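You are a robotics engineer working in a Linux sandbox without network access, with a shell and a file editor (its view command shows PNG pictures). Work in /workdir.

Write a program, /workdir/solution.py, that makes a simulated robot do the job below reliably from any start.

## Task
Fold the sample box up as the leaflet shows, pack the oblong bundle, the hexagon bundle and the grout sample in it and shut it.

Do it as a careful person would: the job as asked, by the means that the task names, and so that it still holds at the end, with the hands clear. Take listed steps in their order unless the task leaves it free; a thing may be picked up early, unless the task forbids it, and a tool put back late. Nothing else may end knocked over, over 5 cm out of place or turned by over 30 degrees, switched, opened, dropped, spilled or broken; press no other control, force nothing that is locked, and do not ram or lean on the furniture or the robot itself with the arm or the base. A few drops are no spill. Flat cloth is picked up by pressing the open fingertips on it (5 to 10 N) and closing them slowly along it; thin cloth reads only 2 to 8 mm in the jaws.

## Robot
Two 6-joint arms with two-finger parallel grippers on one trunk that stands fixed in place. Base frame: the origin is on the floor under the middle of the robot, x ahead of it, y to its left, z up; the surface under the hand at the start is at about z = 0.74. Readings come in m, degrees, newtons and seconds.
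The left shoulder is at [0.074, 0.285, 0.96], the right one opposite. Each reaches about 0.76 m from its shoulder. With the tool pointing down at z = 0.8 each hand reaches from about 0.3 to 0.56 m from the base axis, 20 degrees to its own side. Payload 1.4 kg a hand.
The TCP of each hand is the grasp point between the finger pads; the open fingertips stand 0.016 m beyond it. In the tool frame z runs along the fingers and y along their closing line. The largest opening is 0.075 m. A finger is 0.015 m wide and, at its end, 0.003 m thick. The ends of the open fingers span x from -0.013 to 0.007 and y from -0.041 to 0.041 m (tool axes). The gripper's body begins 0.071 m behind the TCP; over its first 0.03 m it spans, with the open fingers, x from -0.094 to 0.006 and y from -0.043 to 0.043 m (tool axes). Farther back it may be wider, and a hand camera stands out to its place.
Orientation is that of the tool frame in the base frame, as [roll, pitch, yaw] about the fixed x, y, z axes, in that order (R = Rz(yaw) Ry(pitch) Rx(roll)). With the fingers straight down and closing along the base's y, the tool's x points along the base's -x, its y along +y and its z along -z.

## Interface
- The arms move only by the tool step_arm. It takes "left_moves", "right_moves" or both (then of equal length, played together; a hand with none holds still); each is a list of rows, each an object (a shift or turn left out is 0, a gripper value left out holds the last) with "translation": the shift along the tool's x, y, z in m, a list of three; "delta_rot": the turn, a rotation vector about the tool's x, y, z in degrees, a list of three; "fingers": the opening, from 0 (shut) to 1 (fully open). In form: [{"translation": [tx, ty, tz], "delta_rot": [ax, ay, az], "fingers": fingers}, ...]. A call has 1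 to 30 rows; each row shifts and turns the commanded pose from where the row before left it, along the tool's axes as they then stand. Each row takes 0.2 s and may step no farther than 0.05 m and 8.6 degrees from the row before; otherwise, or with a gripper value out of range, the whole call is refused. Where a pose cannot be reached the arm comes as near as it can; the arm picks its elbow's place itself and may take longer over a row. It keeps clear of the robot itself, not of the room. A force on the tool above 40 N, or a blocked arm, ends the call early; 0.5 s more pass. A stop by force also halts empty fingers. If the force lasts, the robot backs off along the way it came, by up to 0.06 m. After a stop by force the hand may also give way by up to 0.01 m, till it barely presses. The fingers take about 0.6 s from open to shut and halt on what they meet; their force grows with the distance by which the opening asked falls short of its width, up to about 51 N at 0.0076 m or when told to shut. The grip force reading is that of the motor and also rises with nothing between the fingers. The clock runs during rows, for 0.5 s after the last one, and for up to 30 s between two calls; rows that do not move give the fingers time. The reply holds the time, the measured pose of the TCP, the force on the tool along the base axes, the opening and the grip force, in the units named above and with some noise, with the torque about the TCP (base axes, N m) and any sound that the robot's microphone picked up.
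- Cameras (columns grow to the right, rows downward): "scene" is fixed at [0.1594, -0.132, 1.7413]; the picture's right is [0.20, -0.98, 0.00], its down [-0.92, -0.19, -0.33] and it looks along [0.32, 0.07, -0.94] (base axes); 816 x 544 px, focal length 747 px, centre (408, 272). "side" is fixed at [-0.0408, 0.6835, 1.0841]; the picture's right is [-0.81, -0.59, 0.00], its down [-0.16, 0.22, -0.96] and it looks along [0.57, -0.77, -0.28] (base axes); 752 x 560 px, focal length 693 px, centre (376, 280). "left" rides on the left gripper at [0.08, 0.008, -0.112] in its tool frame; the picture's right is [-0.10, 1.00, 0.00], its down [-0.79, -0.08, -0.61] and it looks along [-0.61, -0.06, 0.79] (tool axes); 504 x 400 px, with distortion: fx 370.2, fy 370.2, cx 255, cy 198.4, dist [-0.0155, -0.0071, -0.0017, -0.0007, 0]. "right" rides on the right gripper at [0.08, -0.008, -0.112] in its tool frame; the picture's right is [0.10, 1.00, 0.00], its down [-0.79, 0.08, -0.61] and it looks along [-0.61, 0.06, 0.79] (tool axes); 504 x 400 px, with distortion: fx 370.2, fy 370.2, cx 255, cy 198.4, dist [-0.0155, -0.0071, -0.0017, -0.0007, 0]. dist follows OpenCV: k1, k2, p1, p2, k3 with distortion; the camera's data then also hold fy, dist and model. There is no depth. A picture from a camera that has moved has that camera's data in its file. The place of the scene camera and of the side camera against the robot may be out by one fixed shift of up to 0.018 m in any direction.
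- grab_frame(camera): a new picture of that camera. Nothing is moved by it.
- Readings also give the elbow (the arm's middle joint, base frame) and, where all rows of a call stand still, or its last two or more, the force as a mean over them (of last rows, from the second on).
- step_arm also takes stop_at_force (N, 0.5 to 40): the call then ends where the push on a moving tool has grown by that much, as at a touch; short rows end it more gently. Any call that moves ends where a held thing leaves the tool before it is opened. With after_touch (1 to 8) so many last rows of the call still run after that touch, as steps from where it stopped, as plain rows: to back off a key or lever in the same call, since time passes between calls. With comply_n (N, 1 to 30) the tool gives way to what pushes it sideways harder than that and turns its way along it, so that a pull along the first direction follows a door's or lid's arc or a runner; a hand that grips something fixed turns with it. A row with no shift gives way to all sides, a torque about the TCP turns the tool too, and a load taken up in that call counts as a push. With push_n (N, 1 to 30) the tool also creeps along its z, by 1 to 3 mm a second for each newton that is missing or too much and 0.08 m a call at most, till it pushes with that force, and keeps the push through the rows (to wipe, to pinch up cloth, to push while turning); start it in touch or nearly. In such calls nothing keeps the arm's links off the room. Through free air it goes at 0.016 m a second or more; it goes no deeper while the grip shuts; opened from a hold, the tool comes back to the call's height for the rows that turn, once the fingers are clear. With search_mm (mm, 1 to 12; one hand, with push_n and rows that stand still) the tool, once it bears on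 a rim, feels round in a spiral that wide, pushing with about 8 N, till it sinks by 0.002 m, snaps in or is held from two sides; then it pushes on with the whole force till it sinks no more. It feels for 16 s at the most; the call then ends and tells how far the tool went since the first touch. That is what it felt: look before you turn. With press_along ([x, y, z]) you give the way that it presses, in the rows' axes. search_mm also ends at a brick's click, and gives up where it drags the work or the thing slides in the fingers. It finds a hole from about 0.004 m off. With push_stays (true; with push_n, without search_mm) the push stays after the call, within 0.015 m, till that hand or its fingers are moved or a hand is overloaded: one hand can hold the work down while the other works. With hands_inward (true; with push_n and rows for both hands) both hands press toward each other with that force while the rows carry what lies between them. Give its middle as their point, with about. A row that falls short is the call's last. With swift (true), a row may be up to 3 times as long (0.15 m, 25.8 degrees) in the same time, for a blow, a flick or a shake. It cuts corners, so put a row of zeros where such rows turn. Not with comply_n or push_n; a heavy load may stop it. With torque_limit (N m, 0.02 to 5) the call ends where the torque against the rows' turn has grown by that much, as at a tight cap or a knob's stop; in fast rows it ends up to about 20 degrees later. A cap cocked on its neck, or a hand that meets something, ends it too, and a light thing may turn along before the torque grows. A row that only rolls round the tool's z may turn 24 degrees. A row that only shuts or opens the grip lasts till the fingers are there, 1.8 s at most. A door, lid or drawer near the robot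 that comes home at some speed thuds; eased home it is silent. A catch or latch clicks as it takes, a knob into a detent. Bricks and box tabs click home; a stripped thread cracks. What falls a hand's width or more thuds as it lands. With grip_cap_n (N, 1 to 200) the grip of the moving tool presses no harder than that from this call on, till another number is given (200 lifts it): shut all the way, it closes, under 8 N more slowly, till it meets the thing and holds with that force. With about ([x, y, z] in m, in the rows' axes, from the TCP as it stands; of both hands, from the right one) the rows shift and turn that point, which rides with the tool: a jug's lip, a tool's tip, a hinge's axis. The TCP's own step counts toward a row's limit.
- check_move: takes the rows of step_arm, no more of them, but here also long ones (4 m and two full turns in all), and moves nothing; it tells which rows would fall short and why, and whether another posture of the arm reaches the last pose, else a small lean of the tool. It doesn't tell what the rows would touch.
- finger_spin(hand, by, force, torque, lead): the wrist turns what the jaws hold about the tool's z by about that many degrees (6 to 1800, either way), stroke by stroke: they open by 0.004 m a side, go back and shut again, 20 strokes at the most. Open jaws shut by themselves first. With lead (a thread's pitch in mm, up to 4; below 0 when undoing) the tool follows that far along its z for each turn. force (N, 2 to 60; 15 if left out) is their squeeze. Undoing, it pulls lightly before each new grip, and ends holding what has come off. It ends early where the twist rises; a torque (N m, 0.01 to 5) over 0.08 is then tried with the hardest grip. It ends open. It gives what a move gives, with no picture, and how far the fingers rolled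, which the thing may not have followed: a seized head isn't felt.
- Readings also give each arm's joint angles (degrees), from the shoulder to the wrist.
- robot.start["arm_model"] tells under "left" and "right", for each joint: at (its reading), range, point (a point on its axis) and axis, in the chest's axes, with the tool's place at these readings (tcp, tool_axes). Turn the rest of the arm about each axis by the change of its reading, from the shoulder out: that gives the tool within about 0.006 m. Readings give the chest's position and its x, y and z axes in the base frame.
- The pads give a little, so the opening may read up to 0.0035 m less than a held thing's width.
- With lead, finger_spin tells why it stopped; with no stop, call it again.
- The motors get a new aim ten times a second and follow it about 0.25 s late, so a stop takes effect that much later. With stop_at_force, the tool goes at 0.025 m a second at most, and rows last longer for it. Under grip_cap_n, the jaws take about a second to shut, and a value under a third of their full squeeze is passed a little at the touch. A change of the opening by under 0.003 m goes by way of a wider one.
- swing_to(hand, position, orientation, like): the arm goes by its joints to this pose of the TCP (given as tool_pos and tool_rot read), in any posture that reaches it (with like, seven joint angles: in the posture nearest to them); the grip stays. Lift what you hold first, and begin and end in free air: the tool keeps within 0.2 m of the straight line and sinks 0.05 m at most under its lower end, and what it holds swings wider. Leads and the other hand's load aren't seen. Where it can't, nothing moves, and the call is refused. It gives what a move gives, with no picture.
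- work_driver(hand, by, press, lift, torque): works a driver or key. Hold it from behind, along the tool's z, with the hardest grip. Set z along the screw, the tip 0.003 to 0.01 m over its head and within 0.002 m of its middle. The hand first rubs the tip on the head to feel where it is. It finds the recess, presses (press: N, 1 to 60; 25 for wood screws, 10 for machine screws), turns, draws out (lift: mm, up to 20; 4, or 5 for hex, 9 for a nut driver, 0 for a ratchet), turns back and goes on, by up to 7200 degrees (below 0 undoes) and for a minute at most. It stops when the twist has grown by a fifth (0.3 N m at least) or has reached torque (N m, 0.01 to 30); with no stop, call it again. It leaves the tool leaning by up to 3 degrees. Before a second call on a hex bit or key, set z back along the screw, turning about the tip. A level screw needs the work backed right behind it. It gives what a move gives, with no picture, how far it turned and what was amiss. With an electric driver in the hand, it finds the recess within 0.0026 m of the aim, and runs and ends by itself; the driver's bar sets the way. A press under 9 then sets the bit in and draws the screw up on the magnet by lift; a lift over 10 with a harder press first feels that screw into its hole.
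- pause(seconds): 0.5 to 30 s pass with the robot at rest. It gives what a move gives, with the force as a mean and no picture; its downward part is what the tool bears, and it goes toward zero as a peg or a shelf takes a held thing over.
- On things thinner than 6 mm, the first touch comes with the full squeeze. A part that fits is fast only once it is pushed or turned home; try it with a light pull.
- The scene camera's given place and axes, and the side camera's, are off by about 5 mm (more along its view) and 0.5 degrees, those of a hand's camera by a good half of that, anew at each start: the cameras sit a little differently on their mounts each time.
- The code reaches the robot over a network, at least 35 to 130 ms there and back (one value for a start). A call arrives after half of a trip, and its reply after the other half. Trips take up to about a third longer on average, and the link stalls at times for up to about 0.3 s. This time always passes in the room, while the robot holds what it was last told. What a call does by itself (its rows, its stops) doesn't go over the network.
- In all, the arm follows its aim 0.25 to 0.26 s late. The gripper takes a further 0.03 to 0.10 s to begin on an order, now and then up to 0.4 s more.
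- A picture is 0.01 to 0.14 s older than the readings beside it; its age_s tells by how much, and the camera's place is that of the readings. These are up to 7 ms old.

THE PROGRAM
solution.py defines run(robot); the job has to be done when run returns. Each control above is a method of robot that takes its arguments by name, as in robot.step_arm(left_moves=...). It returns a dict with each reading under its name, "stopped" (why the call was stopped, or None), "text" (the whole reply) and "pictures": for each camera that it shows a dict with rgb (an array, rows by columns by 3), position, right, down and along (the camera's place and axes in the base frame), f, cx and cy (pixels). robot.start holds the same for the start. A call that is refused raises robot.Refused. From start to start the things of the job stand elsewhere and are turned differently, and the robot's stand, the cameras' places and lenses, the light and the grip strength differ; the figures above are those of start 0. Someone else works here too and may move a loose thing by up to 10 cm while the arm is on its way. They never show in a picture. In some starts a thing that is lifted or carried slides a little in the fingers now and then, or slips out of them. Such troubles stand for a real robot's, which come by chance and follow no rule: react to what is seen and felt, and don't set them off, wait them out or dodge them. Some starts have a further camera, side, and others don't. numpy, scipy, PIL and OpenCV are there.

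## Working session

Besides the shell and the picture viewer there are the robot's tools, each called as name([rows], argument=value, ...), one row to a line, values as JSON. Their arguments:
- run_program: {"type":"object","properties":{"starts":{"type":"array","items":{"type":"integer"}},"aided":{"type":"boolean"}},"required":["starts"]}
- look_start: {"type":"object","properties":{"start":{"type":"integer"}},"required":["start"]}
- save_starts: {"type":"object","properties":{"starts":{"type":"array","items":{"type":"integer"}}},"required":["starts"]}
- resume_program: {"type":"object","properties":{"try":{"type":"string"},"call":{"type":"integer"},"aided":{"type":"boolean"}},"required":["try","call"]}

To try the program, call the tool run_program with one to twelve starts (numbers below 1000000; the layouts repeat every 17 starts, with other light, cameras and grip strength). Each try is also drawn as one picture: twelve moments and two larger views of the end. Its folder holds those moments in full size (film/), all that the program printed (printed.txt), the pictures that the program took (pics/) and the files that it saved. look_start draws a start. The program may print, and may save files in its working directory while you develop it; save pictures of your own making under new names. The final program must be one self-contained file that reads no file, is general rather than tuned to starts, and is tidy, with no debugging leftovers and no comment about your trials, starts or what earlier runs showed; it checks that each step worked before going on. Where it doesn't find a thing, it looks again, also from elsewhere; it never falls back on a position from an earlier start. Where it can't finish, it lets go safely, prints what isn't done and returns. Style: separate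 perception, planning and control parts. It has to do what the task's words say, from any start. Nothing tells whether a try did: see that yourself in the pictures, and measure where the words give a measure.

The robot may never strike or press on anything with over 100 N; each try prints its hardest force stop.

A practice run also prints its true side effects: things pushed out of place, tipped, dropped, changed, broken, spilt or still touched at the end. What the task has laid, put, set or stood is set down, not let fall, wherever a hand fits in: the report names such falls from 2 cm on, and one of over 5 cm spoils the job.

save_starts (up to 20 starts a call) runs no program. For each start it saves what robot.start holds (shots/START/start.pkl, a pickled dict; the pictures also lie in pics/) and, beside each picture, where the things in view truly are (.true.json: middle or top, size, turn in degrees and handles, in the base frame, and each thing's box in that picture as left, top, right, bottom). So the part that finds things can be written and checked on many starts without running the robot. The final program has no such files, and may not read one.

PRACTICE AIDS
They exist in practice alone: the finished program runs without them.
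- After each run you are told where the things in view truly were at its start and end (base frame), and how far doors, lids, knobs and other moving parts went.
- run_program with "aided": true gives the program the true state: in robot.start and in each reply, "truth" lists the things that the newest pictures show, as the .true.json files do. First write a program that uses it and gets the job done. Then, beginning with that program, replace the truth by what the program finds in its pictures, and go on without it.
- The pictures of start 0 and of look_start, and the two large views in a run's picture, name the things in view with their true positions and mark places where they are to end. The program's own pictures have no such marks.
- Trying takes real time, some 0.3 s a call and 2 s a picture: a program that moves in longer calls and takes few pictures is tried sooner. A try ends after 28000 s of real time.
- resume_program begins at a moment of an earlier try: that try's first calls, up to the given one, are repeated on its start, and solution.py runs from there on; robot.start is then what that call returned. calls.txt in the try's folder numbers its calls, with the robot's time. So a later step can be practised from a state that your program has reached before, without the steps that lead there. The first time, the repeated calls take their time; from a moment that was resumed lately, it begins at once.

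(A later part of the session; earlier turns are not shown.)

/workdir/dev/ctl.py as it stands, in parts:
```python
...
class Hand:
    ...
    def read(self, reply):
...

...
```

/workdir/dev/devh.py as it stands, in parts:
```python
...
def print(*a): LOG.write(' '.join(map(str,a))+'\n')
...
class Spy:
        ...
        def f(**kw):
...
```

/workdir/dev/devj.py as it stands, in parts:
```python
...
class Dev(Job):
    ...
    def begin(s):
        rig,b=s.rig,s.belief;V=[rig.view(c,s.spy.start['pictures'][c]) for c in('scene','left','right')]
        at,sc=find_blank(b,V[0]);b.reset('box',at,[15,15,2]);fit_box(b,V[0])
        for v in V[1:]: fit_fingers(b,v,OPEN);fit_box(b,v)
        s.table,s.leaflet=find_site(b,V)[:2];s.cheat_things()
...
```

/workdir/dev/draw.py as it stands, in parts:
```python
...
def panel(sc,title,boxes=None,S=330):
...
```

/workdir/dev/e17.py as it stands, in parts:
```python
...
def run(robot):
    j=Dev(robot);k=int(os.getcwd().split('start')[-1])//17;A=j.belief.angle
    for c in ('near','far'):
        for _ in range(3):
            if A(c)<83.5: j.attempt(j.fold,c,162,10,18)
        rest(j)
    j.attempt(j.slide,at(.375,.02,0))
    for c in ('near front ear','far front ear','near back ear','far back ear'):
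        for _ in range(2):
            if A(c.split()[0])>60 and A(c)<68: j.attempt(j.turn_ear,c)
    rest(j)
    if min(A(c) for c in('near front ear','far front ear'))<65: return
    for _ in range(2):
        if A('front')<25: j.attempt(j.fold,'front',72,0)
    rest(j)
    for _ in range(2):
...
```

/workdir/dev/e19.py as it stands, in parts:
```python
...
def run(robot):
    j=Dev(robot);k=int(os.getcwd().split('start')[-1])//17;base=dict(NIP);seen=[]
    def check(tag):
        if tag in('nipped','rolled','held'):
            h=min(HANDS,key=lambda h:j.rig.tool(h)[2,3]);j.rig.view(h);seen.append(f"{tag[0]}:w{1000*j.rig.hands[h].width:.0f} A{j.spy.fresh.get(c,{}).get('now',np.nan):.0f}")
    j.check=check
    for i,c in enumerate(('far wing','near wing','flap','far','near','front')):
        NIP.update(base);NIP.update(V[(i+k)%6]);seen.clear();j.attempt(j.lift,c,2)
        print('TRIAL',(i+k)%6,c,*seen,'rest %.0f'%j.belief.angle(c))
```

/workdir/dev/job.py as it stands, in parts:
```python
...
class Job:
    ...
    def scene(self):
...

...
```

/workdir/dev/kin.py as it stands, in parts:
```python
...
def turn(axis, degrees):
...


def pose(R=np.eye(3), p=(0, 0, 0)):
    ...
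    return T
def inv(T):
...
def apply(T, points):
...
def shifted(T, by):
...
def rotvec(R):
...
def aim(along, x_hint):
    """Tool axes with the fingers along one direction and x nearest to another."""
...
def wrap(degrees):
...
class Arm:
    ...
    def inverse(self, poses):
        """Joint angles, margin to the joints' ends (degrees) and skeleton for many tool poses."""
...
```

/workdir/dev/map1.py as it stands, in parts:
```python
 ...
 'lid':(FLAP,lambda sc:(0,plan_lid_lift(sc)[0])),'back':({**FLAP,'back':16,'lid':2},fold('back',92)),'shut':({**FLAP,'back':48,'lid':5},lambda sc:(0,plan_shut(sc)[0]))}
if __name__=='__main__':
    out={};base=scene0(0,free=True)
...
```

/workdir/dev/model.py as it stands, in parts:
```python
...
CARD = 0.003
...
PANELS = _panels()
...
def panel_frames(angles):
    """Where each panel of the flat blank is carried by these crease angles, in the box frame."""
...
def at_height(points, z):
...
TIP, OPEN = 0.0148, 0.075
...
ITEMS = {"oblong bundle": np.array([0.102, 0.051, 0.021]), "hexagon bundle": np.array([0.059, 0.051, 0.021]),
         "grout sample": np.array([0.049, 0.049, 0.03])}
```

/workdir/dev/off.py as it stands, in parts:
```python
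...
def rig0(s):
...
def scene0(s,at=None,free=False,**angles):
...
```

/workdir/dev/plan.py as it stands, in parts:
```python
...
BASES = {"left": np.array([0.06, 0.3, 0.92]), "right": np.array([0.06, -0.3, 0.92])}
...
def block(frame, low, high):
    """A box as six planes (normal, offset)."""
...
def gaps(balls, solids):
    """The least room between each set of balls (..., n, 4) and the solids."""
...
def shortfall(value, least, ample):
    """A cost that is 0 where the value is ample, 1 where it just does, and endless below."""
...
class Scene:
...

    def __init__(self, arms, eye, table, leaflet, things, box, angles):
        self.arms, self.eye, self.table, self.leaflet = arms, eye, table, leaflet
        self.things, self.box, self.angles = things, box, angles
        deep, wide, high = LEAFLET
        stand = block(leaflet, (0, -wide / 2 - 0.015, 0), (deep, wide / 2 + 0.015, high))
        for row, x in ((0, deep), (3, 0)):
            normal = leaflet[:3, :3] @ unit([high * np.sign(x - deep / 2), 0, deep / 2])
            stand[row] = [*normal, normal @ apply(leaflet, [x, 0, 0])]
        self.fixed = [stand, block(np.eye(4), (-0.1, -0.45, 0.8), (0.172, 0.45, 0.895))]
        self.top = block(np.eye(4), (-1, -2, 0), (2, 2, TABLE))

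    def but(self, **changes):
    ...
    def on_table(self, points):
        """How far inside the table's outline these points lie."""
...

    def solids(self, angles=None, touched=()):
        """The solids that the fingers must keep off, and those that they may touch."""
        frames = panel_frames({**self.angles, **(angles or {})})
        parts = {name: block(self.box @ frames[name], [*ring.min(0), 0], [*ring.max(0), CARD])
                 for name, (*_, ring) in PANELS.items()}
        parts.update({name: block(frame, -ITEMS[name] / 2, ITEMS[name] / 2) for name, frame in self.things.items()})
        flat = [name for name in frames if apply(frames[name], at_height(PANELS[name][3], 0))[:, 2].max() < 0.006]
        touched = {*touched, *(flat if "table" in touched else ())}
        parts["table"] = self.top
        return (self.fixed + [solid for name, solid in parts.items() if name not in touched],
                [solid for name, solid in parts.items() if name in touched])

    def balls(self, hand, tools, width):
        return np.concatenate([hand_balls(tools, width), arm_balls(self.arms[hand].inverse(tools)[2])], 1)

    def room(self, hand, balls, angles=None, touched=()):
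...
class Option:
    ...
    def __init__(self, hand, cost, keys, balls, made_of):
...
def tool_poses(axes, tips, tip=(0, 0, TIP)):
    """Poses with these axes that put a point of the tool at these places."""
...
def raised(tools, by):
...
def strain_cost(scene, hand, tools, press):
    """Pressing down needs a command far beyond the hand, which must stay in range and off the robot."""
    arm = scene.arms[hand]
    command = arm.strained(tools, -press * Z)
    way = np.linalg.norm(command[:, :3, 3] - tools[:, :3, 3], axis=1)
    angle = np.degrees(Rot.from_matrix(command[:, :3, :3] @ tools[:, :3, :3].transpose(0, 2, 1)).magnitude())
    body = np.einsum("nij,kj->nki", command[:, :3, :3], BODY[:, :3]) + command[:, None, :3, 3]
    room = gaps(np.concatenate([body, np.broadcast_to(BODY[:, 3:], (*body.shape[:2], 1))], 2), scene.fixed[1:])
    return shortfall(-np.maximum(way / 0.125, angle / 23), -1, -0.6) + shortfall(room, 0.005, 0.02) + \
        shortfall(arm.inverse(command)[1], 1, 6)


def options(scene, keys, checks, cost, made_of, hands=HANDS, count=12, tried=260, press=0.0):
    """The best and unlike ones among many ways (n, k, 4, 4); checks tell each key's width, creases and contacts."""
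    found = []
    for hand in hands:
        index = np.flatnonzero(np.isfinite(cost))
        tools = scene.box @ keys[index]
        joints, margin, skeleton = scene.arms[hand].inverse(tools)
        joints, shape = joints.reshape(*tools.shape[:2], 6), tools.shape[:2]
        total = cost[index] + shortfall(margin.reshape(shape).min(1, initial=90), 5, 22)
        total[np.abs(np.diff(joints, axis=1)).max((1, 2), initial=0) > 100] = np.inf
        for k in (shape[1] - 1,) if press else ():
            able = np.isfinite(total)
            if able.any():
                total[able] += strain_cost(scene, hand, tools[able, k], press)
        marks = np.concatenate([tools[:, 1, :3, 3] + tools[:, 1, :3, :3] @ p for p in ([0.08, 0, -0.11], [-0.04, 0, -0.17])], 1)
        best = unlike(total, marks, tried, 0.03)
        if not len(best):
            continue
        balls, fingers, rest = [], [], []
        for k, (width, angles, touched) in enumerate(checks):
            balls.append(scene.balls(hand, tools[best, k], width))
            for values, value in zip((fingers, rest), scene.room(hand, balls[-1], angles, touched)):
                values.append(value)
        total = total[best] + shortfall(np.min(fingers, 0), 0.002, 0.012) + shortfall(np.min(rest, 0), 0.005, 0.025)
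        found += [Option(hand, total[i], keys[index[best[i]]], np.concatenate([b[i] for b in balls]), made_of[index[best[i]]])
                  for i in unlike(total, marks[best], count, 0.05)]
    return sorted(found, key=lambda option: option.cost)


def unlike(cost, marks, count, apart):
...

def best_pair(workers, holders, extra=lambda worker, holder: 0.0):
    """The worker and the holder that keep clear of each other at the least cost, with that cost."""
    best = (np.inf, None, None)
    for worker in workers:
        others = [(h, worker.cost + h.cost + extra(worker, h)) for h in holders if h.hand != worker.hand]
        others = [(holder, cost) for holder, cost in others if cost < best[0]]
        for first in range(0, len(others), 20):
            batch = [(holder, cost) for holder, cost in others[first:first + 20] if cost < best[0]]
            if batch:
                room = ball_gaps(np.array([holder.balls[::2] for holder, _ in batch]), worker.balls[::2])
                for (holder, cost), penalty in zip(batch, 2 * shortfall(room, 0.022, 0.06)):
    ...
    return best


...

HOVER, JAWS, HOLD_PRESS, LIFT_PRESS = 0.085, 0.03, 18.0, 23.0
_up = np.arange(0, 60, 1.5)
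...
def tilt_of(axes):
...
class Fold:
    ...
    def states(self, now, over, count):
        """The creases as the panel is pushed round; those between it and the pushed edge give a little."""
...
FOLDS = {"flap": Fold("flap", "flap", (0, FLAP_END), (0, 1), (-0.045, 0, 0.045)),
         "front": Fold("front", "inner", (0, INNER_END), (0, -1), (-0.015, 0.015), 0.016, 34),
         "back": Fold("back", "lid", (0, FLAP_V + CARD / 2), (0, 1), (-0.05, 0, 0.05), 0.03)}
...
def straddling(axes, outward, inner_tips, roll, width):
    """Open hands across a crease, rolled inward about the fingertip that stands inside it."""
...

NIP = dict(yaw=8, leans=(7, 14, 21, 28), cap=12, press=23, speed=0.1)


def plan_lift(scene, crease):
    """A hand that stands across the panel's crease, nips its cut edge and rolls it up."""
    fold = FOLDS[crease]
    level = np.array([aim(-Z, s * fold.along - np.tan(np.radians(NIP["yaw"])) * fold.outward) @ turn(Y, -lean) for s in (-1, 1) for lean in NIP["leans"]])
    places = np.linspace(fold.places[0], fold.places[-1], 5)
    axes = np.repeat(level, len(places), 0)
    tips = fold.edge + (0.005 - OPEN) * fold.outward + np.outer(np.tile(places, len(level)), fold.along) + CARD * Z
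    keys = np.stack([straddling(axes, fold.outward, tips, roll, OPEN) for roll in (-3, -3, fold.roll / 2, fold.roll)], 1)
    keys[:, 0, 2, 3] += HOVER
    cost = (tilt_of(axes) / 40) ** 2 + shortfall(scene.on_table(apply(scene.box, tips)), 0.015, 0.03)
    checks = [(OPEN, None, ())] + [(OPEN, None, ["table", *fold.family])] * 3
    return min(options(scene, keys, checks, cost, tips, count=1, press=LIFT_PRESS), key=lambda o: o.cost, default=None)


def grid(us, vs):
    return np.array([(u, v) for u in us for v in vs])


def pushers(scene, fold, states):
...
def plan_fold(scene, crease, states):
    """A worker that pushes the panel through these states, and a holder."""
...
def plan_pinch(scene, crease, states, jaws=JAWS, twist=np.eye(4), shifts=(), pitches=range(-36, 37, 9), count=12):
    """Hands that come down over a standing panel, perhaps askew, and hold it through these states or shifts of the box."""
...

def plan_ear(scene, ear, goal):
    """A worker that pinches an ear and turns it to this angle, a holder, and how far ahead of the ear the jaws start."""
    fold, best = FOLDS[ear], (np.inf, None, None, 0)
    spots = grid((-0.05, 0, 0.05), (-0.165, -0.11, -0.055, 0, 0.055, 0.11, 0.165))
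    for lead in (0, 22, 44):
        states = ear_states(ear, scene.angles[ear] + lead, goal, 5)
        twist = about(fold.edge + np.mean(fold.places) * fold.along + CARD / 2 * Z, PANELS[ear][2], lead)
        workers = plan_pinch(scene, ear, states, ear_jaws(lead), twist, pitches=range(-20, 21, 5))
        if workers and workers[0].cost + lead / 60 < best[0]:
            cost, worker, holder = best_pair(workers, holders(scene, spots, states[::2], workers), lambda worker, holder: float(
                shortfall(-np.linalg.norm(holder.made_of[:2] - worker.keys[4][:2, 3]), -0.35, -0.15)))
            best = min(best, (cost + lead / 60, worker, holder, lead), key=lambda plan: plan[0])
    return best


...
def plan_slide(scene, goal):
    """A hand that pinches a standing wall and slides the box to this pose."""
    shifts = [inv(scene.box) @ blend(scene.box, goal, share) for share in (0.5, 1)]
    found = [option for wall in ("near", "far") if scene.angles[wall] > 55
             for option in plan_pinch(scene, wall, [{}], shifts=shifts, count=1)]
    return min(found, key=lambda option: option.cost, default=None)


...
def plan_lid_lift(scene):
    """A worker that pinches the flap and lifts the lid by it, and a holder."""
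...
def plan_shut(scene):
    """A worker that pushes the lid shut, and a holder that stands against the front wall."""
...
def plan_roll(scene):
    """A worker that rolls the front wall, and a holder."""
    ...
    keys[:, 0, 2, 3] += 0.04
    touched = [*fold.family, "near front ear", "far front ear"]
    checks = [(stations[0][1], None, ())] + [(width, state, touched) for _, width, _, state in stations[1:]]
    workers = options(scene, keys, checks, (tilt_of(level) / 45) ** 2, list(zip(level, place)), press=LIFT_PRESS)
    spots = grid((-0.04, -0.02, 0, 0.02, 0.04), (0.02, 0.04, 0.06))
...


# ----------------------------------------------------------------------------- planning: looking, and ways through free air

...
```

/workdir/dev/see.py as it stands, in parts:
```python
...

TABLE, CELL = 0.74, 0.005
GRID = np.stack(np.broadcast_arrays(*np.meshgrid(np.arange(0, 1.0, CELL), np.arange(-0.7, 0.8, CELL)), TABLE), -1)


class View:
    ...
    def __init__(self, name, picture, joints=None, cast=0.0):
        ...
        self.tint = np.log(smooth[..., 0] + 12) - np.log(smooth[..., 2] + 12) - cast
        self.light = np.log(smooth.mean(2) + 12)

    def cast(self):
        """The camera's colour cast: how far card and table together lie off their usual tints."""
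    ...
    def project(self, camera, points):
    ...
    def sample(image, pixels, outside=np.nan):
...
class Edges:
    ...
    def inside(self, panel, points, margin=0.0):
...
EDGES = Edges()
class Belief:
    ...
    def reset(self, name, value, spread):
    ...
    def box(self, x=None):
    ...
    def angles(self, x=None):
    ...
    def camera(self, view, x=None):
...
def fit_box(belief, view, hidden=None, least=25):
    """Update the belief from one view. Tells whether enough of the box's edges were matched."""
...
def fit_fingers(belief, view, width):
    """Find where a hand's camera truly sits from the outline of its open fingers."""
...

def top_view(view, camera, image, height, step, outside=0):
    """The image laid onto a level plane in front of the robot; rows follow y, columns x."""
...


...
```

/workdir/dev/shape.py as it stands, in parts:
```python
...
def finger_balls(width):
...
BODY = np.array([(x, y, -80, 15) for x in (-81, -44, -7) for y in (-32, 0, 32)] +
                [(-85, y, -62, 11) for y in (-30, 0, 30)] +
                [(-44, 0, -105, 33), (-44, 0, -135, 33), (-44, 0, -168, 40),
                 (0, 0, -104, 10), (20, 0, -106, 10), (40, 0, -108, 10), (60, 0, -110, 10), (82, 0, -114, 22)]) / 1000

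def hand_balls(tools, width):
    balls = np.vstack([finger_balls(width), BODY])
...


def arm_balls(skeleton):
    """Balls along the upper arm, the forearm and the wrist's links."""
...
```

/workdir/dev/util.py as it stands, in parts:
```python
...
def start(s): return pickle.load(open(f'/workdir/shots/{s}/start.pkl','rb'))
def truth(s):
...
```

View /tmp/m.png

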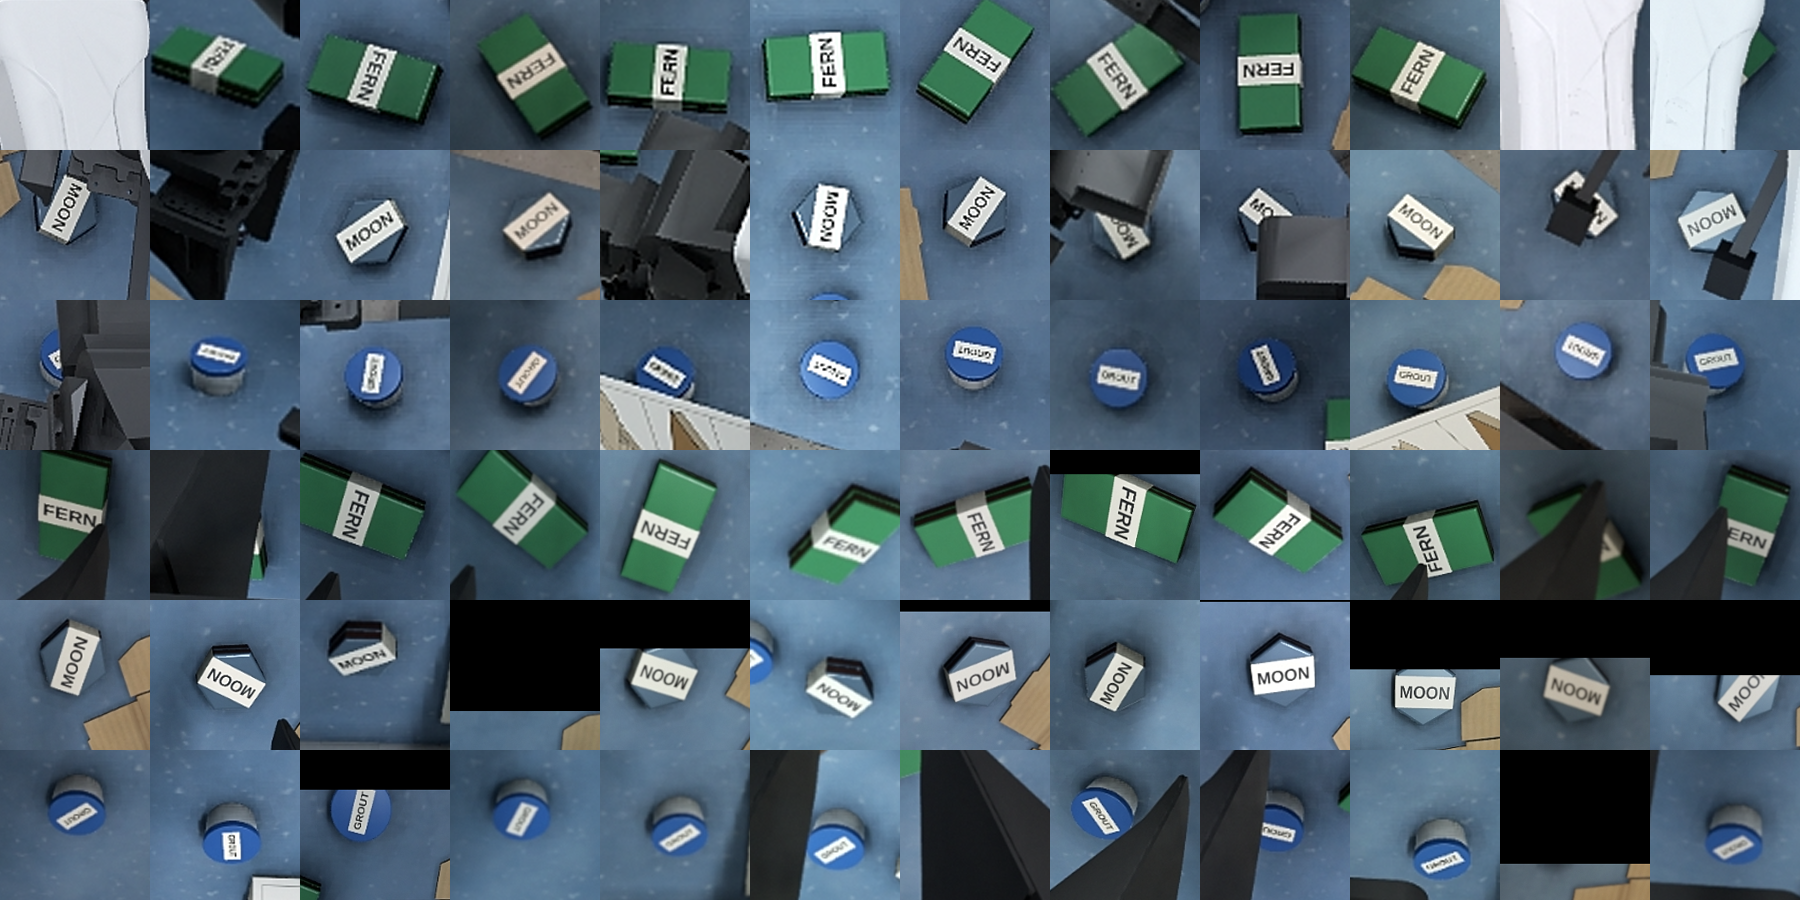

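```bash
cd /workdir; cp -r dev /tmp/dev_bak_035; python3 - <<'E'
import re
s=open('dev/see.py').read()
i=s.index('def top_view(')
s=s[:i].rstrip()+'\n'
s=s.replace('''TABLE, CELL = 0.74, 0.005
GRID = np.stack(np.broadcast_arrays(*np.meshgrid(np.arange(0, 1.0, CELL), np.arange(-0.7, 0.8, CELL)), TABLE), -1)
''','''TABLE = 0.74
''')
s=s.replace('''        self.light = np.log(smooth.mean(2) + 12)
''','''        self.light = np.log(smooth.mean(2) + 12)
        self.green = np.log(smooth[..., 1] + 12) - np.log(smooth[..., 0] + 12) / 2 - np.log(smooth[..., 2] + 12) / 2
''')
open('dev/see.py','w').write(s)
open('dev/place.py','w').write('''

# ----------------------------------------------------------------------------- perception: patterns on level planes

LEAFLET = (0.193, 0.42, 0.265)


def rectangle(x0, x1, y0, y1):
    return np.array([(x0, y0), (x1, y0), (x1, y1), (x0, y1)], float)


def oblong(length, width):
    return rectangle(-length / 2, length / 2, -width / 2, width / 2)


def disc(radius, corners=24):
    return radius * np.array([turn(Z, 360 * k / corners)[:2, 0] for k in range(corners)])


def level_grid(low, high, cell, height=TABLE):
    """Points on a level plane; rows follow y, columns x."""
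    return np.stack(np.broadcast_arrays(*np.meshgrid(*(np.arange(a, b, cell) for a, b in zip(low, high))), height), -1)


GRID = level_grid((0, -0.7), (1.0, 0.8), 0.005)


def top_view(belief, view, grid, *images):
    """The images laid onto a grid; what the camera doesn't see is not a number."""
    pixels, depth = view.project(belief.camera(view), grid)
    return [np.where(depth > 0.02, view.sample(image, pixels), np.nan) for image in images]


def best_fit(layers, grid, yaws, allowed=True):
    """Lay patterns of weighted outlines over their maps, at every place and turn; gives the best score and its pose."""
    cell, best = grid[0, 1, 0] - grid[0, 0, 0], (-np.inf, None)
    half = int(max(np.linalg.norm(ring, axis=1).max() for _, rings in layers for ring, _ in rings) / cell) + 2
    padded = [np.pad(np.float32(kind), half) for kind, _ in layers]
    for yaw in yaws:
        score, most = 0, 0
        for kind, (_, rings) in zip(padded, layers):
            pattern = np.zeros((2 * half + 1,) * 2, np.float32)
            for ring, weight in rings:
                cv2.fillPoly(pattern, [np.int32(16 * (ring @ turn(Z, yaw)[:2, :2].T / cell + half))], weight, shift=4)
            score, most = score + cv2.matchTemplate(kind, pattern, cv2.TM_CCORR), most + np.abs(pattern).sum()
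        score = np.where(allowed, score / most, -1)
        at = np.unravel_index(score.argmax(), score.shape)
        best = max(best, (score[at], pose(turn(Z, yaw), grid[at])), key=lambda fit: fit[0])
    return best


def find_blank(belief, view):
    """Search the whole table for the flat blank; gives the share of it that was seen, and its pose."""
    tint, = top_view(belief, view, GRID, view.tint)
    rings = [ring for *_, ring in PANELS.values()]
    around = [(cv2.convexHull(np.float32(ring[:, None] + disc(0.022, 8)).reshape(-1, 2))[:, 0], -1) for ring in rings]
    return best_fit([(1.0 * (tint > 0.25) - (tint < -0.15), around + [(ring, 1) for ring in rings])], GRID, range(-180, 180, 3))


def find_site(belief, views):
    """The outline of the table and the pose of the leaflet (x from its front foot to the back), or None."""
    blue, pale = np.zeros((2, *GRID.shape[:2]), bool)
    for view in views:
        tint, light = top_view(belief, view, GRID, view.tint, view.light)
        blue |= (tint < -0.27) & (light > 4.0)
        pale |= (tint > -0.16) & (light > 4.3)
    local = apply(inv(belief.box()), GRID.reshape(-1, 3))[:, :2]
    blank = np.any([EDGES.inside(i, local, 0.008) for i in range(len(PANELS))], 0).reshape(blue.shape)
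    blue = cv2.morphologyEx(np.uint8(blue), cv2.MORPH_OPEN, np.ones((3, 3))) > 0
    labels = cv2.connectedComponents(cv2.dilate(np.uint8(blue | blank), np.ones((5, 5))))[1]
    blue &= labels == labels[blank][0]
    table = cv2.convexHull(np.float32(GRID[blue][:, :2]))[:, 0].astype(float)
    half = LEAFLET[1] / 2
    rings = [(rectangle(-0.03, 0.06, -half - 0.05, half + 0.05), 1), (rectangle(0, 0.06, -half, half), -1)]
    near = np.linalg.norm(GRID - belief.box()[:3, 3], axis=2) < 0.42
    score, leaflet = best_fit([(np.where(blue | blank, 1, -1.0 * pale), rings)], GRID, range(-80, 81, 2), near)
    return table, (leaflet if score > 0.5 else None)


# What each thing's top shows: for each colour, outlines where it is (+) and where it is not (-).
TOPS = {"oblong bundle": {"green": [(oblong(0.114, 0.063), -0.5), (oblong(0.102, 0.051), 1), (oblong(0.023, 0.063), 0)],
                          "white": [(oblong(0.04, 0.048), -1), (oblong(0.022, 0.051), 1)]},
        "hexagon bundle": {"white": [(oblong(0.055, 0.075), -0.4), (oblong(0.046, 0.051), -1), (oblong(0.029, 0.051), 1)],
                           "slate": [(disc(0.028, 6), 1), (oblong(0.032, 0.06), 0)]},
        "grout sample": {"cobalt": [(disc(0.031), -0.5), (disc(0.0245), 1), (oblong(0.035, 0.017), 0)],
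                         "white": [(disc(0.0245), -0.5), (oblong(0.034, 0.016), 1)]}}


def colour_maps(belief, view, grid):
    """For each colour: 1 where the grid shows it, -1 where it shows another, 0 where it is dark or unseen."""
    tint, light, green = top_view(belief, view, grid, view.tint, view.light, view.green)
    slate = (view.tint < -0.25) & (view.tint > -0.6) & (view.light > 4.0)
    bright = (np.median(view.light[slate]) if slate.sum() > 500 else 4.7) + 0.2
    letters = np.ones((int(0.004 / (grid[0, 1, 0] - grid[0, 0, 0])) // 2 * 2 + 1,) * 2)
    white = cv2.morphologyEx(np.uint8((light > bright) & (np.abs(tint) < 0.22) & (green < 0.12)), cv2.MORPH_CLOSE, letters) > 0
    masks = {"white": white, "green": green > 0.22, "cobalt": tint < -0.62,
             "slate": (tint < -0.17) & (tint > -0.62) & (green < 0.15) & ~white}
    return {colour: np.where(mask, 1, -1.0 * (light > 3.9)) for colour, mask in masks.items()}


def find_thing(belief, view, name, around, reach, base=TABLE):
    """How well a thing's top is seen within reach of a place, and the pose of its middle."""
    height, found, yaws = ITEMS[name][2], around, np.arange(0, 180, 10)
    for cell, span in ((0.002, reach), (0.0007, 0.006)):
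        grid = level_grid(found[:2] - span - 0.065, found[:2] + span + 0.065, cell, base + height)
        maps = colour_maps(belief, view, grid)
        score, frame = best_fit([(maps[colour], rings) for colour, rings in TOPS[name].items()], grid, yaws,
                                np.abs(grid - found)[..., :2].max(2) < span)
        found, yaws = frame[:3, 3], rotvec(frame[:3, :3])[2] + np.arange(-8, 9, 2)
    return score, shifted(frame, -height / 2 * Z)
''')
s=open('dev/devj.py').read()
s=s.replace("at,sc=find_blank(b,V[0]);b.reset('box',at,[15,15,2])","sc,at=find_blank(b,V[0]);b.reset('box',[*(1000*at[:2,3]),rotvec(at[:3,:3])[2]],[15,15,2])")
open('dev/devj.py','w').write(s)
E
cat > /tmp/a.py <<'E'
exec(open('/workdir/dev/off.py').read())
import time
for s in range(17):
    rig=rig0(s);b=rig.belief;T=truth(s);out=[]
    V=[rig.view(c,rig.robot.start['pictures'][c]) for c in('scene','left','right')]
    sc,at=find_blank(b,V[0]);b.reset('box',[*(1000*at[:2,3]),rotvec(at[:3,:3])[2]],[15,15,2]);fit_box(b,V[0])
    for v in V[1:]: fit_fingers(b,v,OPEN);fit_box(b,v)
    off=b.box()[:2,3]-T['sample box']['centre'][:2]
    t=time.time()
    for v in V[0],V[2]:
        for k in ITEMS:
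            q,F=find_thing(b,v,k,np.array([.5,-.1,0]),.42)
            e=1000*(F[:2,3]-T[k]['centre'][:2]);dy=wrap(2*(rotvec(F[:3,:3])[2]-T[k]['yaw']))/2
            out.append('%.2f(%s)'%(q,'%d,%d,%d'%(*e,dy) if abs(e).max()<30 else 'X'))
    print(s,'%.2f'%sc,(1000*off).round(),*out[:3],'|',*out[3:],'%.1fs'%(time.time()-t))
E
python3 /tmp/a.py
```

```text
0 0.56 [-0.  2.] 0.04(X) 0.83(-1,1,0) 0.15(-1,5,29) | 0.68(-4,-1,0) 0.91(-1,3,0) 0.82(-3,0,-5) 4.4s
1 0.94 [2. 2.] 0.75(0,3,0) 0.58(X) 0.73(0,1,1) | 0.09(0,1,4) 0.87(0,1,-1) 0.82(0,0,1) 3.7s
2 0.87 [-1.  1.] 0.78(0,0,1) 0.88(-1,-1,-3) 0.75(-1,0,-1) | 0.82(-3,-2,1) 0.87(-4,-3,-3) 0.73(-2,1,-1) 2.9s
3 0.92 [5. 1.] 0.77(2,0,-1) 0.91(3,2,-2) 0.84(3,-2,1) | 0.84(-3,0,-1) 0.61(X) 0.86(-1,-4,1) 2.9s
4 0.84 [-1.  6.] 0.80(1,5,2) 0.51(X) 0.72(1,4,1) | 0.87(5,3,2) 0.85(3,5,3) 0.76(12,11,1) 3.4s
5 0.51 [ 5. -1.] 0.83(4,1,0) 0.91(6,0,-1) 0.79(7,0,-1) | 0.77(7,0,0) 0.92(7,0,-1) 0.81(5,-1,-1) 2.7s
6 0.65 [ 6. -3.] 0.83(4,-4,-1) 0.88(5,-3,-1) 0.88(5,-3,0) | 0.76(6,-2,1) 0.88(6,-3,-1) 0.10(X) 2.6s
7 0.85 [-1. -5.] 0.78(-1,-7,-1) 0.51(7,-8,-2) 0.82(-2,-7,1) | 0.80(-5,-7,1) 0.82(-2,-6,-2) 0.83(-3,-9,-1) 3.4s
8 0.79 [10. -4.] 0.84(9,-3,1) 0.56(10,-18,4) 0.79(9,-6,2) | 0.80(7,-5,1) 0.90(4,-3,0) 0.60(7,-5,0) 3.7s
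9 0.95 [ 2. -1.] 0.80(3,-1,1) 0.92(3,-2,0) 0.85(3,0,0) | 0.81(0,0,1) 0.77(2,0,0) 0.75(8,-1,4) 3.7s
10 0.71 [ 8. -2.] 0.06(X) 0.47(X) 0.47(8,-3,4) | 0.34(12,0,3) 0.90(6,-1,2) 0.10(X) 3.1s
11 0.59 [-2. -1.] 0.04(X) 0.95(0,0,0) 0.84(1,1,1) | 0.52(-1,0,0) 0.65(-1,0,0) 0.76(3,-2,1) 2.6s
12 0.88 [-5. -6.] 0.85(-1,-4,0) 0.85(-3,-5,1) 0.80(-2,-6,-1) | 0.83(-6,-8,0) 0.92(-5,-4,1) 0.85(-5,-7,-1) 3.1s
13 0.90 [-6. -3.] 0.70(-6,-1,-1) 0.90(-7,-2,-3) 0.84(-6,-3,-2) | 0.40(-12,0,0) 0.88(-9,-1,1) 0.72(-3,-5,-2) 2.9s
14 0.77 [-7.  3.] 0.74(-15,0,0) 0.50(X) 0.51(-8,-1,1) | 0.78(-12,-2,0) 0.89(-8,-1,-1) 0.87(-7,0,-3) 2.4s
15 0.61 [-1. -7.] 0.83(-3,-6,0) 0.68(-8,0,4) 0.79(-1,-7,-5) | 0.48(-3,-10,0) 0.88(0,-10,4) 0.12(X) 4.1s
16 0.74 [ 14. -13.] 0.29(12,-12,-3) 0.80(14,-16,2) 0.74(12,-12,4) | 0.72(14,-18,-1) 0.73(24,-19,2) 0.54(7,-10,-1) 4.2s
```

```bash
cd /workdir; python3 - <<'E'
s=open('dev/plan.py').read()
def rep(a,b,n=1):
    global s
    assert s.count(a)>=1,a
    s=s.replace(a,b) if n==0 else s.replace(a,b,n)
rep('''    def __init__(self, arms, eye, table, leaflet, things, box, angles):
        self.arms, self.eye, self.table, self.leaflet = arms, eye, table, leaflet
        self.things, self.box, self.angles = things, box, angles
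''','''    def __init__(self, arms, eye, table, leaflet, things, box, angles, whim=0):
        self.arms, self.eye, self.table, self.leaflet = arms, eye, table, leaflet
        self.things, self.box, self.angles, self.whim, self.loads = things, box, angles, whim, {}
''')
rep('''        return np.concatenate([hand_balls(tools, width), arm_balls(self.arms[hand].inverse(tools)[2])], 1)
''','''        parts = [hand_balls(tools, width), arm_balls(self.arms[hand].inverse(tools)[2])]
        return np.concatenate(parts + ([carried(tools, self.loads[hand])] if hand in self.loads else []), 1)
''')
rep('''    body = np.einsum("nij,kj->nki", command[:, :3, :3], BODY[:, :3]) + command[:, None, :3, 3]
    room = gaps(np.concatenate([body, np.broadcast_to(BODY[:, 3:], (*body.shape[:2], 1))], 2), scene.fixed[1:])
''','''    room = gaps(carried(command, BODY), scene.fixed[1:])
''')
rep('''    """The best and unlike ones among many ways (n, k, 4, 4); checks tell each key's width, creases and contacts."""
    found = []
''','''    """The best and unlike ones among many ways (n, k, 4, 4); checks tell each key's width, creases and contacts.
    After a failed try the scene's whim stirs the costs, so that the next one goes another way."""
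    found = []
    cost = cost + 0.35 * min(scene.whim, 2) * np.random.default_rng(scene.whim).random(len(cost))
''')
a=s.index('NIP = dict');b=s.index('def grid(')
s=s[:a]+'''def plan_lift(scene, crease):
    """A hand that stands across the panel's crease, nips its cut edge and rolls it up.
    The nip holds best where the fingertip's square corner is its lowest and meets the edge first."""
    fold = FOLDS[crease]
    stances = [(s, yaw, lean) for s in (-1, 1) for yaw in (8, 2, 15) for lean in (7, 13, 19, 25, 31)]
    level = np.array([aim(-Z, s * fold.along - np.tan(np.radians(yaw)) * fold.outward) @ turn(Y, -lean) for s, yaw, lean in stances])
    places = np.linspace(fold.places[0], fold.places[-1], 5)
    axes = np.repeat(level, len(places), 0)
    tips = fold.edge + (0.005 - OPEN) * fold.outward + np.outer(np.tile(places, len(level)), fold.along) + CARD * Z
    keys = np.stack([straddling(axes, fold.outward, tips, roll, OPEN) for roll in (-3, -3, fold.roll / 2, fold.roll)], 1)
    keys[:, 0, 2, 3] += HOVER
    cost = np.repeat([(lean / 30) ** 2 + abs(yaw - 8) / 20 for _, yaw, lean in stances], len(places))
    cost += shortfall(scene.on_table(apply(scene.box, tips)), 0.015, 0.03)
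    checks = [(OPEN, None, ())] + [(OPEN, None, ["table", *fold.family])] * 3
    return best_alone(options(scene, keys, checks, cost, tips, count=1, press=LIFT_PRESS))


'''+s[b:]
rep('''def best_pair(''','''def best_alone(found):
    return min(((option.cost, option) for option in found), key=lambda plan: plan[0], default=(np.inf, None))


def best_pair(''')
rep('''    found = [option for wall in ("near", "far") if scene.angles[wall] > 55
             for option in plan_pinch(scene, wall, [{}], shifts=shifts, count=1)]
    return min(found, key=lambda option: option.cost, default=None)
''','''    return best_alone(option for wall in ("near", "far") if scene.angles[wall] > 55
                      for option in plan_pinch(scene, wall, [{}], shifts=shifts, count=1))
''')
rep('''def plan_ear(scene, ear, goal):
    """A worker that pinches an ear and turns it to this angle, a holder, and how far ahead of the ear the jaws start."""
    fold, best = FOLDS[ear], (np.inf, None, None, 0)
    spots = grid((-0.05, 0, 0.05), (-0.165, -0.11, -0.055, 0, 0.055, 0.11, 0.165))
    for lead in (0, 22, 44):
''','''def plan_ear(scene, ear):
    """A worker that pinches an ear and turns it, a holder, how far ahead of the ear the jaws start, and their goal."""
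    fold, best = FOLDS[ear], (np.inf, None, None, 0, 0)
    spots = grid((-0.05, 0, 0.05), (-0.165, -0.11, -0.055, 0, 0.055, 0.11, 0.165))
    for goal, lead in ((150, 0), (150, 22), (150, 44), (135, 22)):
        dearer = lead / 60 + (150 - goal) / 12
''')
rep("if workers and workers[0].cost + lead / 60 < best[0]:","if workers and workers[0].cost + dearer < best[0]:")
rep("best = min(best, (cost + lead / 60, worker, holder, lead), key=lambda plan: plan[0])","best = min(best, (cost + dearer, worker, holder, lead, goal), key=lambda plan: plan[0])")
rep('''# ----------------------------------------------------------------------------- planning: looking, and ways''','''# ----------------------------------------------------------------------------- planning: where the box is to stand

STANDS = np.array([(x, y, yaw) for x in np.arange(0.29, 0.48, 0.02) for y in np.arange(-0.16, 0.21, 0.03)
                   for yaw in range(-30, 61, 10)])
STAND_SCALE = np.array([1.6, 1.0, 0.0035])
# Stands (x, y, yaw) at which both arms reach a piece of work well; the search for one begins near them.
HANDY = {"near": [(0.41, 0.02, 20), (0.39, 0.03, 40)], "far": [(0.33, 0.02, 20), (0.36, 0.03, 40), (0.33, 0.02, -15)],
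         "near front ear": [(0.37, 0.02, 10), (0.4, 0.03, 40)], "far front ear": [(0.36, 0.0, 5), (0.35, -0.08, 35)],
         "near back ear": [(0.38, 0.03, 0), (0.43, 0.06, 20)], "far back ear": [(0.37, 0.04, 5), (0.38, 0.07, 20)],
         "front": [(0.38, 0.01, 0), (0.35, 0.05, 20), (0.39, 0.0, 40)], "roll": [(0.38, 0.0, 15)],
         "near wing": [(0.43, -0.07, 0), (0.39, -0.14, -10)], "far wing": [(0.41, -0.05, 20), (0.43, 0.0, 40)],
         "flap": [(0.4, -0.06, 0), (0.42, -0.04, 20)], "lid": [(0.39, 0.0, 0), (0.39, 0.02, -15)],
         "back": [(0.41, 0.0, 20), (0.42, -0.1, 40)], "shut": [(0.39, -0.03, 15)], "pack": [(0.38, -0.04, 20)]}


def standing(stands):
    stands = np.atleast_2d(stands)
    return tool_poses(Rot.from_euler("z", stands[:, 2:], degrees=True).as_matrix(), at_height(stands[:, :2], TABLE), (0, 0, 0))


def stand_of(box):
    return np.array([*box[:2, 3], rotvec(box[:3, :3])[2]])


def free_slides(scene, goals):
    """Which of these stands the box reaches in a straight slide, well on the table and clear of all that is on it."""
    frames = np.array(list(panel_frames(scene.angles).values()))[EDGES.panel[::5]]
    rim = np.einsum("nij,nj->ni", frames[:, :3, :3], at_height(EDGES.point[::5], CARD)) + frames[:, :3, 3]
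    feet = at_height(np.vstack([oblong(0.15, 0.13), [(0, 0.2 * (scene.angles["back"] < 10))]]), 0)
    solids = scene.fixed + [block(frame, -ITEMS[name] / 2, ITEMS[name] / 2) for name, frame in scene.loose().items()]

    def rooms(stands):
        edge = carried(standing(stands), at_height(rim, 0.002))
        borne = scene.on_table(carried(standing(stands), at_height(feet, 0))).min(1)
        return np.stack([gaps(edge, solids), borne, edge[..., 0].min(1) - 0.06], 1)

    here = stand_of(scene.box)
    free = np.flatnonzero((rooms(goals) > 0.018).all(1))
    for share in (0.12, 0.25, 0.4, 0.6, 0.8):
        free = free[(rooms(here + share * (goals[free] - here)) > np.minimum(rooms(here) - 0.002, 0.014)).all(1)] if len(free) else free
    return np.isin(np.arange(len(goals)), free)


def plan_stand(scene, work, cost_of, good, tried=16):
    """The stand to slide the box to for a piece of work, or None if it does as well where it is."""
    best = (cost_of(scene), None)
    if best[0] < good + 0.5 or max(scene.angles["near"], scene.angles["far"]) < 55:
        return None
    apart = lambda stand: np.linalg.norm((STANDS - stand) * STAND_SCALE, axis=1)
    order = np.min([apart(stand) + 0.02 * k for k, stand in enumerate(HANDY[work])], 0) + 0.12 * apart(stand_of(scene.box))
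    order[~free_slides(scene, STANDS)] = np.inf
    for k, stand in enumerate(STANDS[unlike(order, STANDS * STAND_SCALE, tried, 0.045)]):
        cost = cost_of(scene.but(box=standing(stand)[0]))
        if cost + 0.5 < best[0]:
            best = (cost + 0.5, stand)
        if best[0] < good + 0.5 + 0.12 * k:
            break
    return best[1]


# ----------------------------------------------------------------------------- planning: the loose things

GRIP_TURNS = {"oblong bundle": 2, "hexagon bundle": 6, "grout sample": 18}
SLOT_V = {"oblong bundle": 0.01, "hexagon bundle": 0.04, "grout sample": -0.023}
WORK_MIDDLE = np.array([0.38, 0.0])


def grasps(name):
    """Open hands around a thing, in its own frame, and what each costs."""
    count, height = GRIP_TURNS[name], ITEMS[name][2]
    axes = np.array([turn(Z, 360 * k / count) @ turn(X, roll) @ aim(-Z, X) @ turn(Y, pitch)
                     for k in range(count) for pitch in range(-49, 36, 7) for roll in (-8, 0, 8)])
    tips = np.outer(0.005 + np.abs(axes[:, 2, :2]) @ [0.0062, OPEN / 2], Z)
    middle = axes @ [-0.39, 0, -1]
    tips -= middle * [1, 1, 0] * (0.55 * height - tips[:, 2:]) / middle[:, 2:]
    return tool_poses(axes, tips - height / 2 * Z), (tilt_of(axes) / 50) ** 2 + 6 * np.abs(axes[:, 2, 1])


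def drawn_back(tools, more=0.0):
    return raised(tools @ pose(p=-0.03 * Z), 0.03 + more)


def plan_carry(scene, name, goals, dear):
    """A hand that picks a thing up, and its way of setting it down at the best of these poses (in the box frame)."""
    holds, cost = grasps(name)
    tools = inv(scene.box) @ scene.things[name] @ holds
    checks = [(OPEN, None, ()), (OPEN, None, ("table", name))]
    best, ajar = (np.inf, None, None), ITEMS[name][1] + 0.009
    for pick in options(scene, np.stack([drawn_back(tools), tools], 1), checks, cost, holds, count=10):
        if pick.cost < best[0]:
            down = goals @ pick.made_of
            keys = np.stack([drawn_back(down, 0.025), drawn_back(down, -0.02), down], 1)
            clear = [(ajar, None, (name,))] * 2 + [(ajar, None, ("table", name))]
            cost, put = best_alone(options(scene, keys, clear, dear, goals, [pick.hand], count=1, tried=60))
            best = min(best, (pick.cost + cost, pick, put), key=lambda plan: plan[0])
    return best


def plan_parking(scene, name):
    """Carry a thing out of the way of the folding, to where a hand can take it straight from above."""
    spots = GRID[::6, ::6].reshape(-1, 3) + ITEMS[name][2] / 2 * Z
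    others = scene.but(things={k: frame for k, frame in scene.things.items() if k != name})
    reach = np.min([np.linalg.norm(spots[:, :2] - base[:2], axis=1) for base in BASES.values()], 0)
    radius = ITEMS[name][0] / 2
    cost = 3 * shortfall(np.linalg.norm(spots[:, :2] - WORK_MIDDLE, axis=1), 0.2, 0.46) + shortfall(-reach, -0.55, -0.43)
    cost += shortfall(reach, 0.25, 0.32) + shortfall(scene.on_table(spots), radius + 0.02, radius + 0.08) + (spots[:, 1] > 0)
    cost += shortfall(gaps(at_height(spots, radius)[:, None], others.solids()[0][:-1]), 0.02, 0.06)
    index = unlike(cost, spots, 8, 0.05)
    if not len(index):
        return np.inf, None, None
    goals = np.array([pose(turn(Z, yaw), spots[i]) for i in index for yaw in range(0, 360, 20)])
    return plan_carry(scene, name, inv(scene.box) @ goals, np.repeat(cost[index], 18))


def plan_packing(scene, name):
    """Carry a thing into the box: the oblong bundle along one side, the two others along the other one."""
    packed = [apply(inv(scene.box), frame[:3, 3])[0] * (1 if (k == name or "oblong bundle" not in (k, name)) else -1)
              for k, frame in scene.things.items() if k != name and k not in scene.loose()]
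    yaws = (90, 270) if name == "oblong bundle" else range(0, 360, 10)
    goals = np.array([pose(turn(Z, yaw), [0.036 * side, SLOT_V[name], CARD + ITEMS[name][2] / 2])
                      for side in (np.sign(packed[:1]) if packed else (-1, 1)) for yaw in yaws])
    return plan_carry(scene, name, goals, np.zeros(len(goals)))


# ----------------------------------------------------------------------------- planning: looking, and ways''')
rep('''    def solids(self, angles=None''','''    def loose(self):
        """The things that are not in the box."""
        return {name: frame for name, frame in self.things.items()
                if np.abs(apply(inv(self.box), frame[:3, 3])[:2]).max() > 0.07}

    def solids(self, angles=None''')
rep("HOVER, JAWS, HOLD_PRESS, LIFT_PRESS = 0.085, 0.03, 18.0, 23.0","HOVER, JAWS, HOLD_PRESS, ROLL_PRESS, LIFT_PRESS = 0.085, 0.03, 18.0, 21.0, 24.0")
rep("list(zip(level, place)), press=LIFT_PRESS)","list(zip(level, place)), press=ROLL_PRESS)")
open('dev/plan.py','w').write(s)
s=open('dev/shape.py').read()
a=s.index('def hand_balls');b=s.index('def arm_balls')
s=s[:a]+'''def carried(frames, balls):
    centres = np.einsum("nij,kj->nki", frames[:, :3, :3], balls[:, :3]) + frames[:, None, :3, 3]
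    return np.concatenate([centres, np.broadcast_to(balls[:, 3:], (*centres.shape[:2], 1))], 2)


def hand_balls(tools, width):
    return carried(tools, np.vstack([finger_balls(width), BODY]))


def thing_balls(name):
    length, width, height = ITEMS[name] / 2
    return np.array([(x, y, 0, height + 0.002) for x in np.linspace(height - length, length - height, 4)
                     for y in (height - width, width - height)])


'''+s[b:]
open('dev/shape.py','w').write(s)
E
cat > dev/sim.py <<'E'
# offline walk through all steps: python3 dev/sim.py layouts...
exec(open('/workdir/dev/off.py').read())
import time
def fold_cost(c,over):
    def f(sc):
        l=plan_lift(sc,c)[0] if sc.angles[c]<5 else 0
        return l+plan_fold(sc,c,FOLDS[c].states({**sc.angles,c:max(14,sc.angles[c])},over,5))[0] if np.isfinite(l) else l
    return f
def walk(s):
    sc=scene0(s);out=[];t0=time.time()
    def park(n):
        c,pick,put=plan_parking(sc,n)
        if pick: sc.things[n]=sc.box@put.made_of
        out.append('park %s %.1f %s'%(n[0],c,pick and (pick.hand[0],round(tilt_of(pick.keys[1])),*(sc.things[n][:2,3]*100).round().astype(int).tolist())))
    for n in sorted(ITEMS,key=lambda n:np.linalg.norm(sc.things[n][:2,3]-WORK_MIDDLE)):
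        if np.linalg.norm(sc.things[n][:2,3]-WORK_MIDDLE)<.36: park(n)
    def do(w,f,good,**after):
        st=plan_stand(sc,w,f,good);tag=''
        if st is not None:
            g=standing(st)[0];tag='@%d,%d,%d%s'%(st[0]*100+.5,round(st[1]*100),st[2],'' if plan_slide(sc,g)[1] else '!2legs');sc.box=g
            for n in sc.things:
                if n in packed: sc.things[n]=g@packed[n]
        out.append('%s %.1f%s'%(''.join(x[0] for x in w.split()) if ' ' in w else w,f(sc),tag));sc.angles.update({k.replace('_',' '):v for k,v in after.items()})
    packed={}
    for c in sorted(('near','far'),key=lambda c:fold_cost(c,162)(sc)): do(c,fold_cost(c,162),2,**{c:87})
    for e in ('near front ear','far front ear','near back ear','far back ear'): do(e,lambda sc:plan_ear(sc,e)[0],1.5,**{e:85})
    do('front',fold_cost('front',72),2,front=33,top=7,inner=12)
    do('roll',lambda sc:plan_roll(sc)[0],1,front=90,top=81,inner=98)
    for c in ('far wing','near wing'): do(c,fold_cost(c,162),2,**{c:98})
    do('flap',fold_cost('flap',172),1.6,flap=103)
    do('lid',lambda sc:plan_lid_lift(sc)[0],1.6,back=16,lid=2)
    do('back',fold_cost('back',92),2,back=48,lid=5)
    for n in ITEMS:
        c,pick,put=plan_packing(sc,n)
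        if c>2.5: park(n);c,pick,put=plan_packing(sc,n)
        out.append('pack %s %.1f'%(n[0],c))
        if pick: sc.things[n]=sc.box@put.made_of;packed[n]=put.made_of
    do('shut',lambda sc:plan_shut(sc)[0],1.2)
    print(s,'%ds'%(time.time()-t0),'; '.join(out),flush=True)
if __name__=='__main__':
    for s in sys.argv[1:]: walk(int(s))
E
export OMP_NUM_THREADS=1 OPENBLAS_NUM_THREADS=1; (python3 dev/sim.py 0 4 10 > /tmp/s1.txt 2>&1 &) ; timeout 500 python3 dev/sim.py 1 5 14; cat /tmp/s1.txt
```

```text
1 70s park h 0.1 ('r', 0, 48, -43); park g 0.7 ('r', 28, 39, -40); near 2.8; far 1.6@41,-1,30; nfe 0.6; ffe 0.8@39,-1,0; nbe 0.8; fbe 0.9; front 2.6; roll 0.8; fw 2.2@41,-4,20; nw 1.7@43,-7,0; flap 0.7; lid 1.1@39,-1,0; back 2.1; pack o 1.2; pack h 0.6; pack g 0.1; shut 0.9
5 86s park h 2.7 ('r', 21, 60, -25); park g 3.1 ('r', 21, 57, -16); park o inf None; near 0.7; far 1.1; nfe 1.2; ffe 4.6@39,20,50; nbe 1.2@43,5,30; fbe 1.3@39,5,20; front 2.9; roll 1.2; fw 1.7@43,-1,40; nw 2.8@47,-4,30; flap 1.5; lid 2.7@43,2,10; back 2.1; park o inf None; pack o inf; pack h 0.4; pack g 0.2; shut 0.7
14 64s park g 0.2 ('r', 0, 33, -46); park h 0.5 ('r', 0, 51, -46); far 1.6; near 1.2@39,2,20; nfe 0.5; ffe 1.1@37,-1,10; nbe 1.1; fbe 1.3; front 2.5@37,-1,-10; roll 0.8; fw 1.9@41,-4,20; nw 1.7@43,-7,0; flap 0.7; lid 1.1@39,-1,0; back 2.1; pack o 0.1; pack h 0.3; pack g 0.1; shut 0.9
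0 77s park h 0.2 ('r', 0, 33, -46); park g 0.4 ('r', 14, 45, -46); near 1.7; far 1.9; nfe 0.5; ffe 1.1@37,-1,10; nbe 1.1; fbe 1.3; front 2.5@39,2,-10; roll 0.8; fw 1.9@41,-4,20; nw 1.7@43,-7,0; flap 0.7; lid 1.1@39,-1,0; back 2.1; pack o 0.1; pack h 1.0; pack g 0.1; shut 0.9
4 89s park h 0.2 ('r', 0, 48, -40); park o 0.5 ('r', 0, 36, -37); park g 1.6 ('r', 42, 54, -31); far 3.4; near 1.4@37,2,20; nfe 0.6; ffe 1.5; nbe 1.5; fbe 1.6; front 1.9@35,2,0; roll 0.5; fw 1.8@39,-4,30; nw 3.2@43,-13,10; flap 0.5; lid 1.1@39,-1,0; back 2.1; pack o 0.1; pack h 1.0; pack g 0.1; shut 0.9
```

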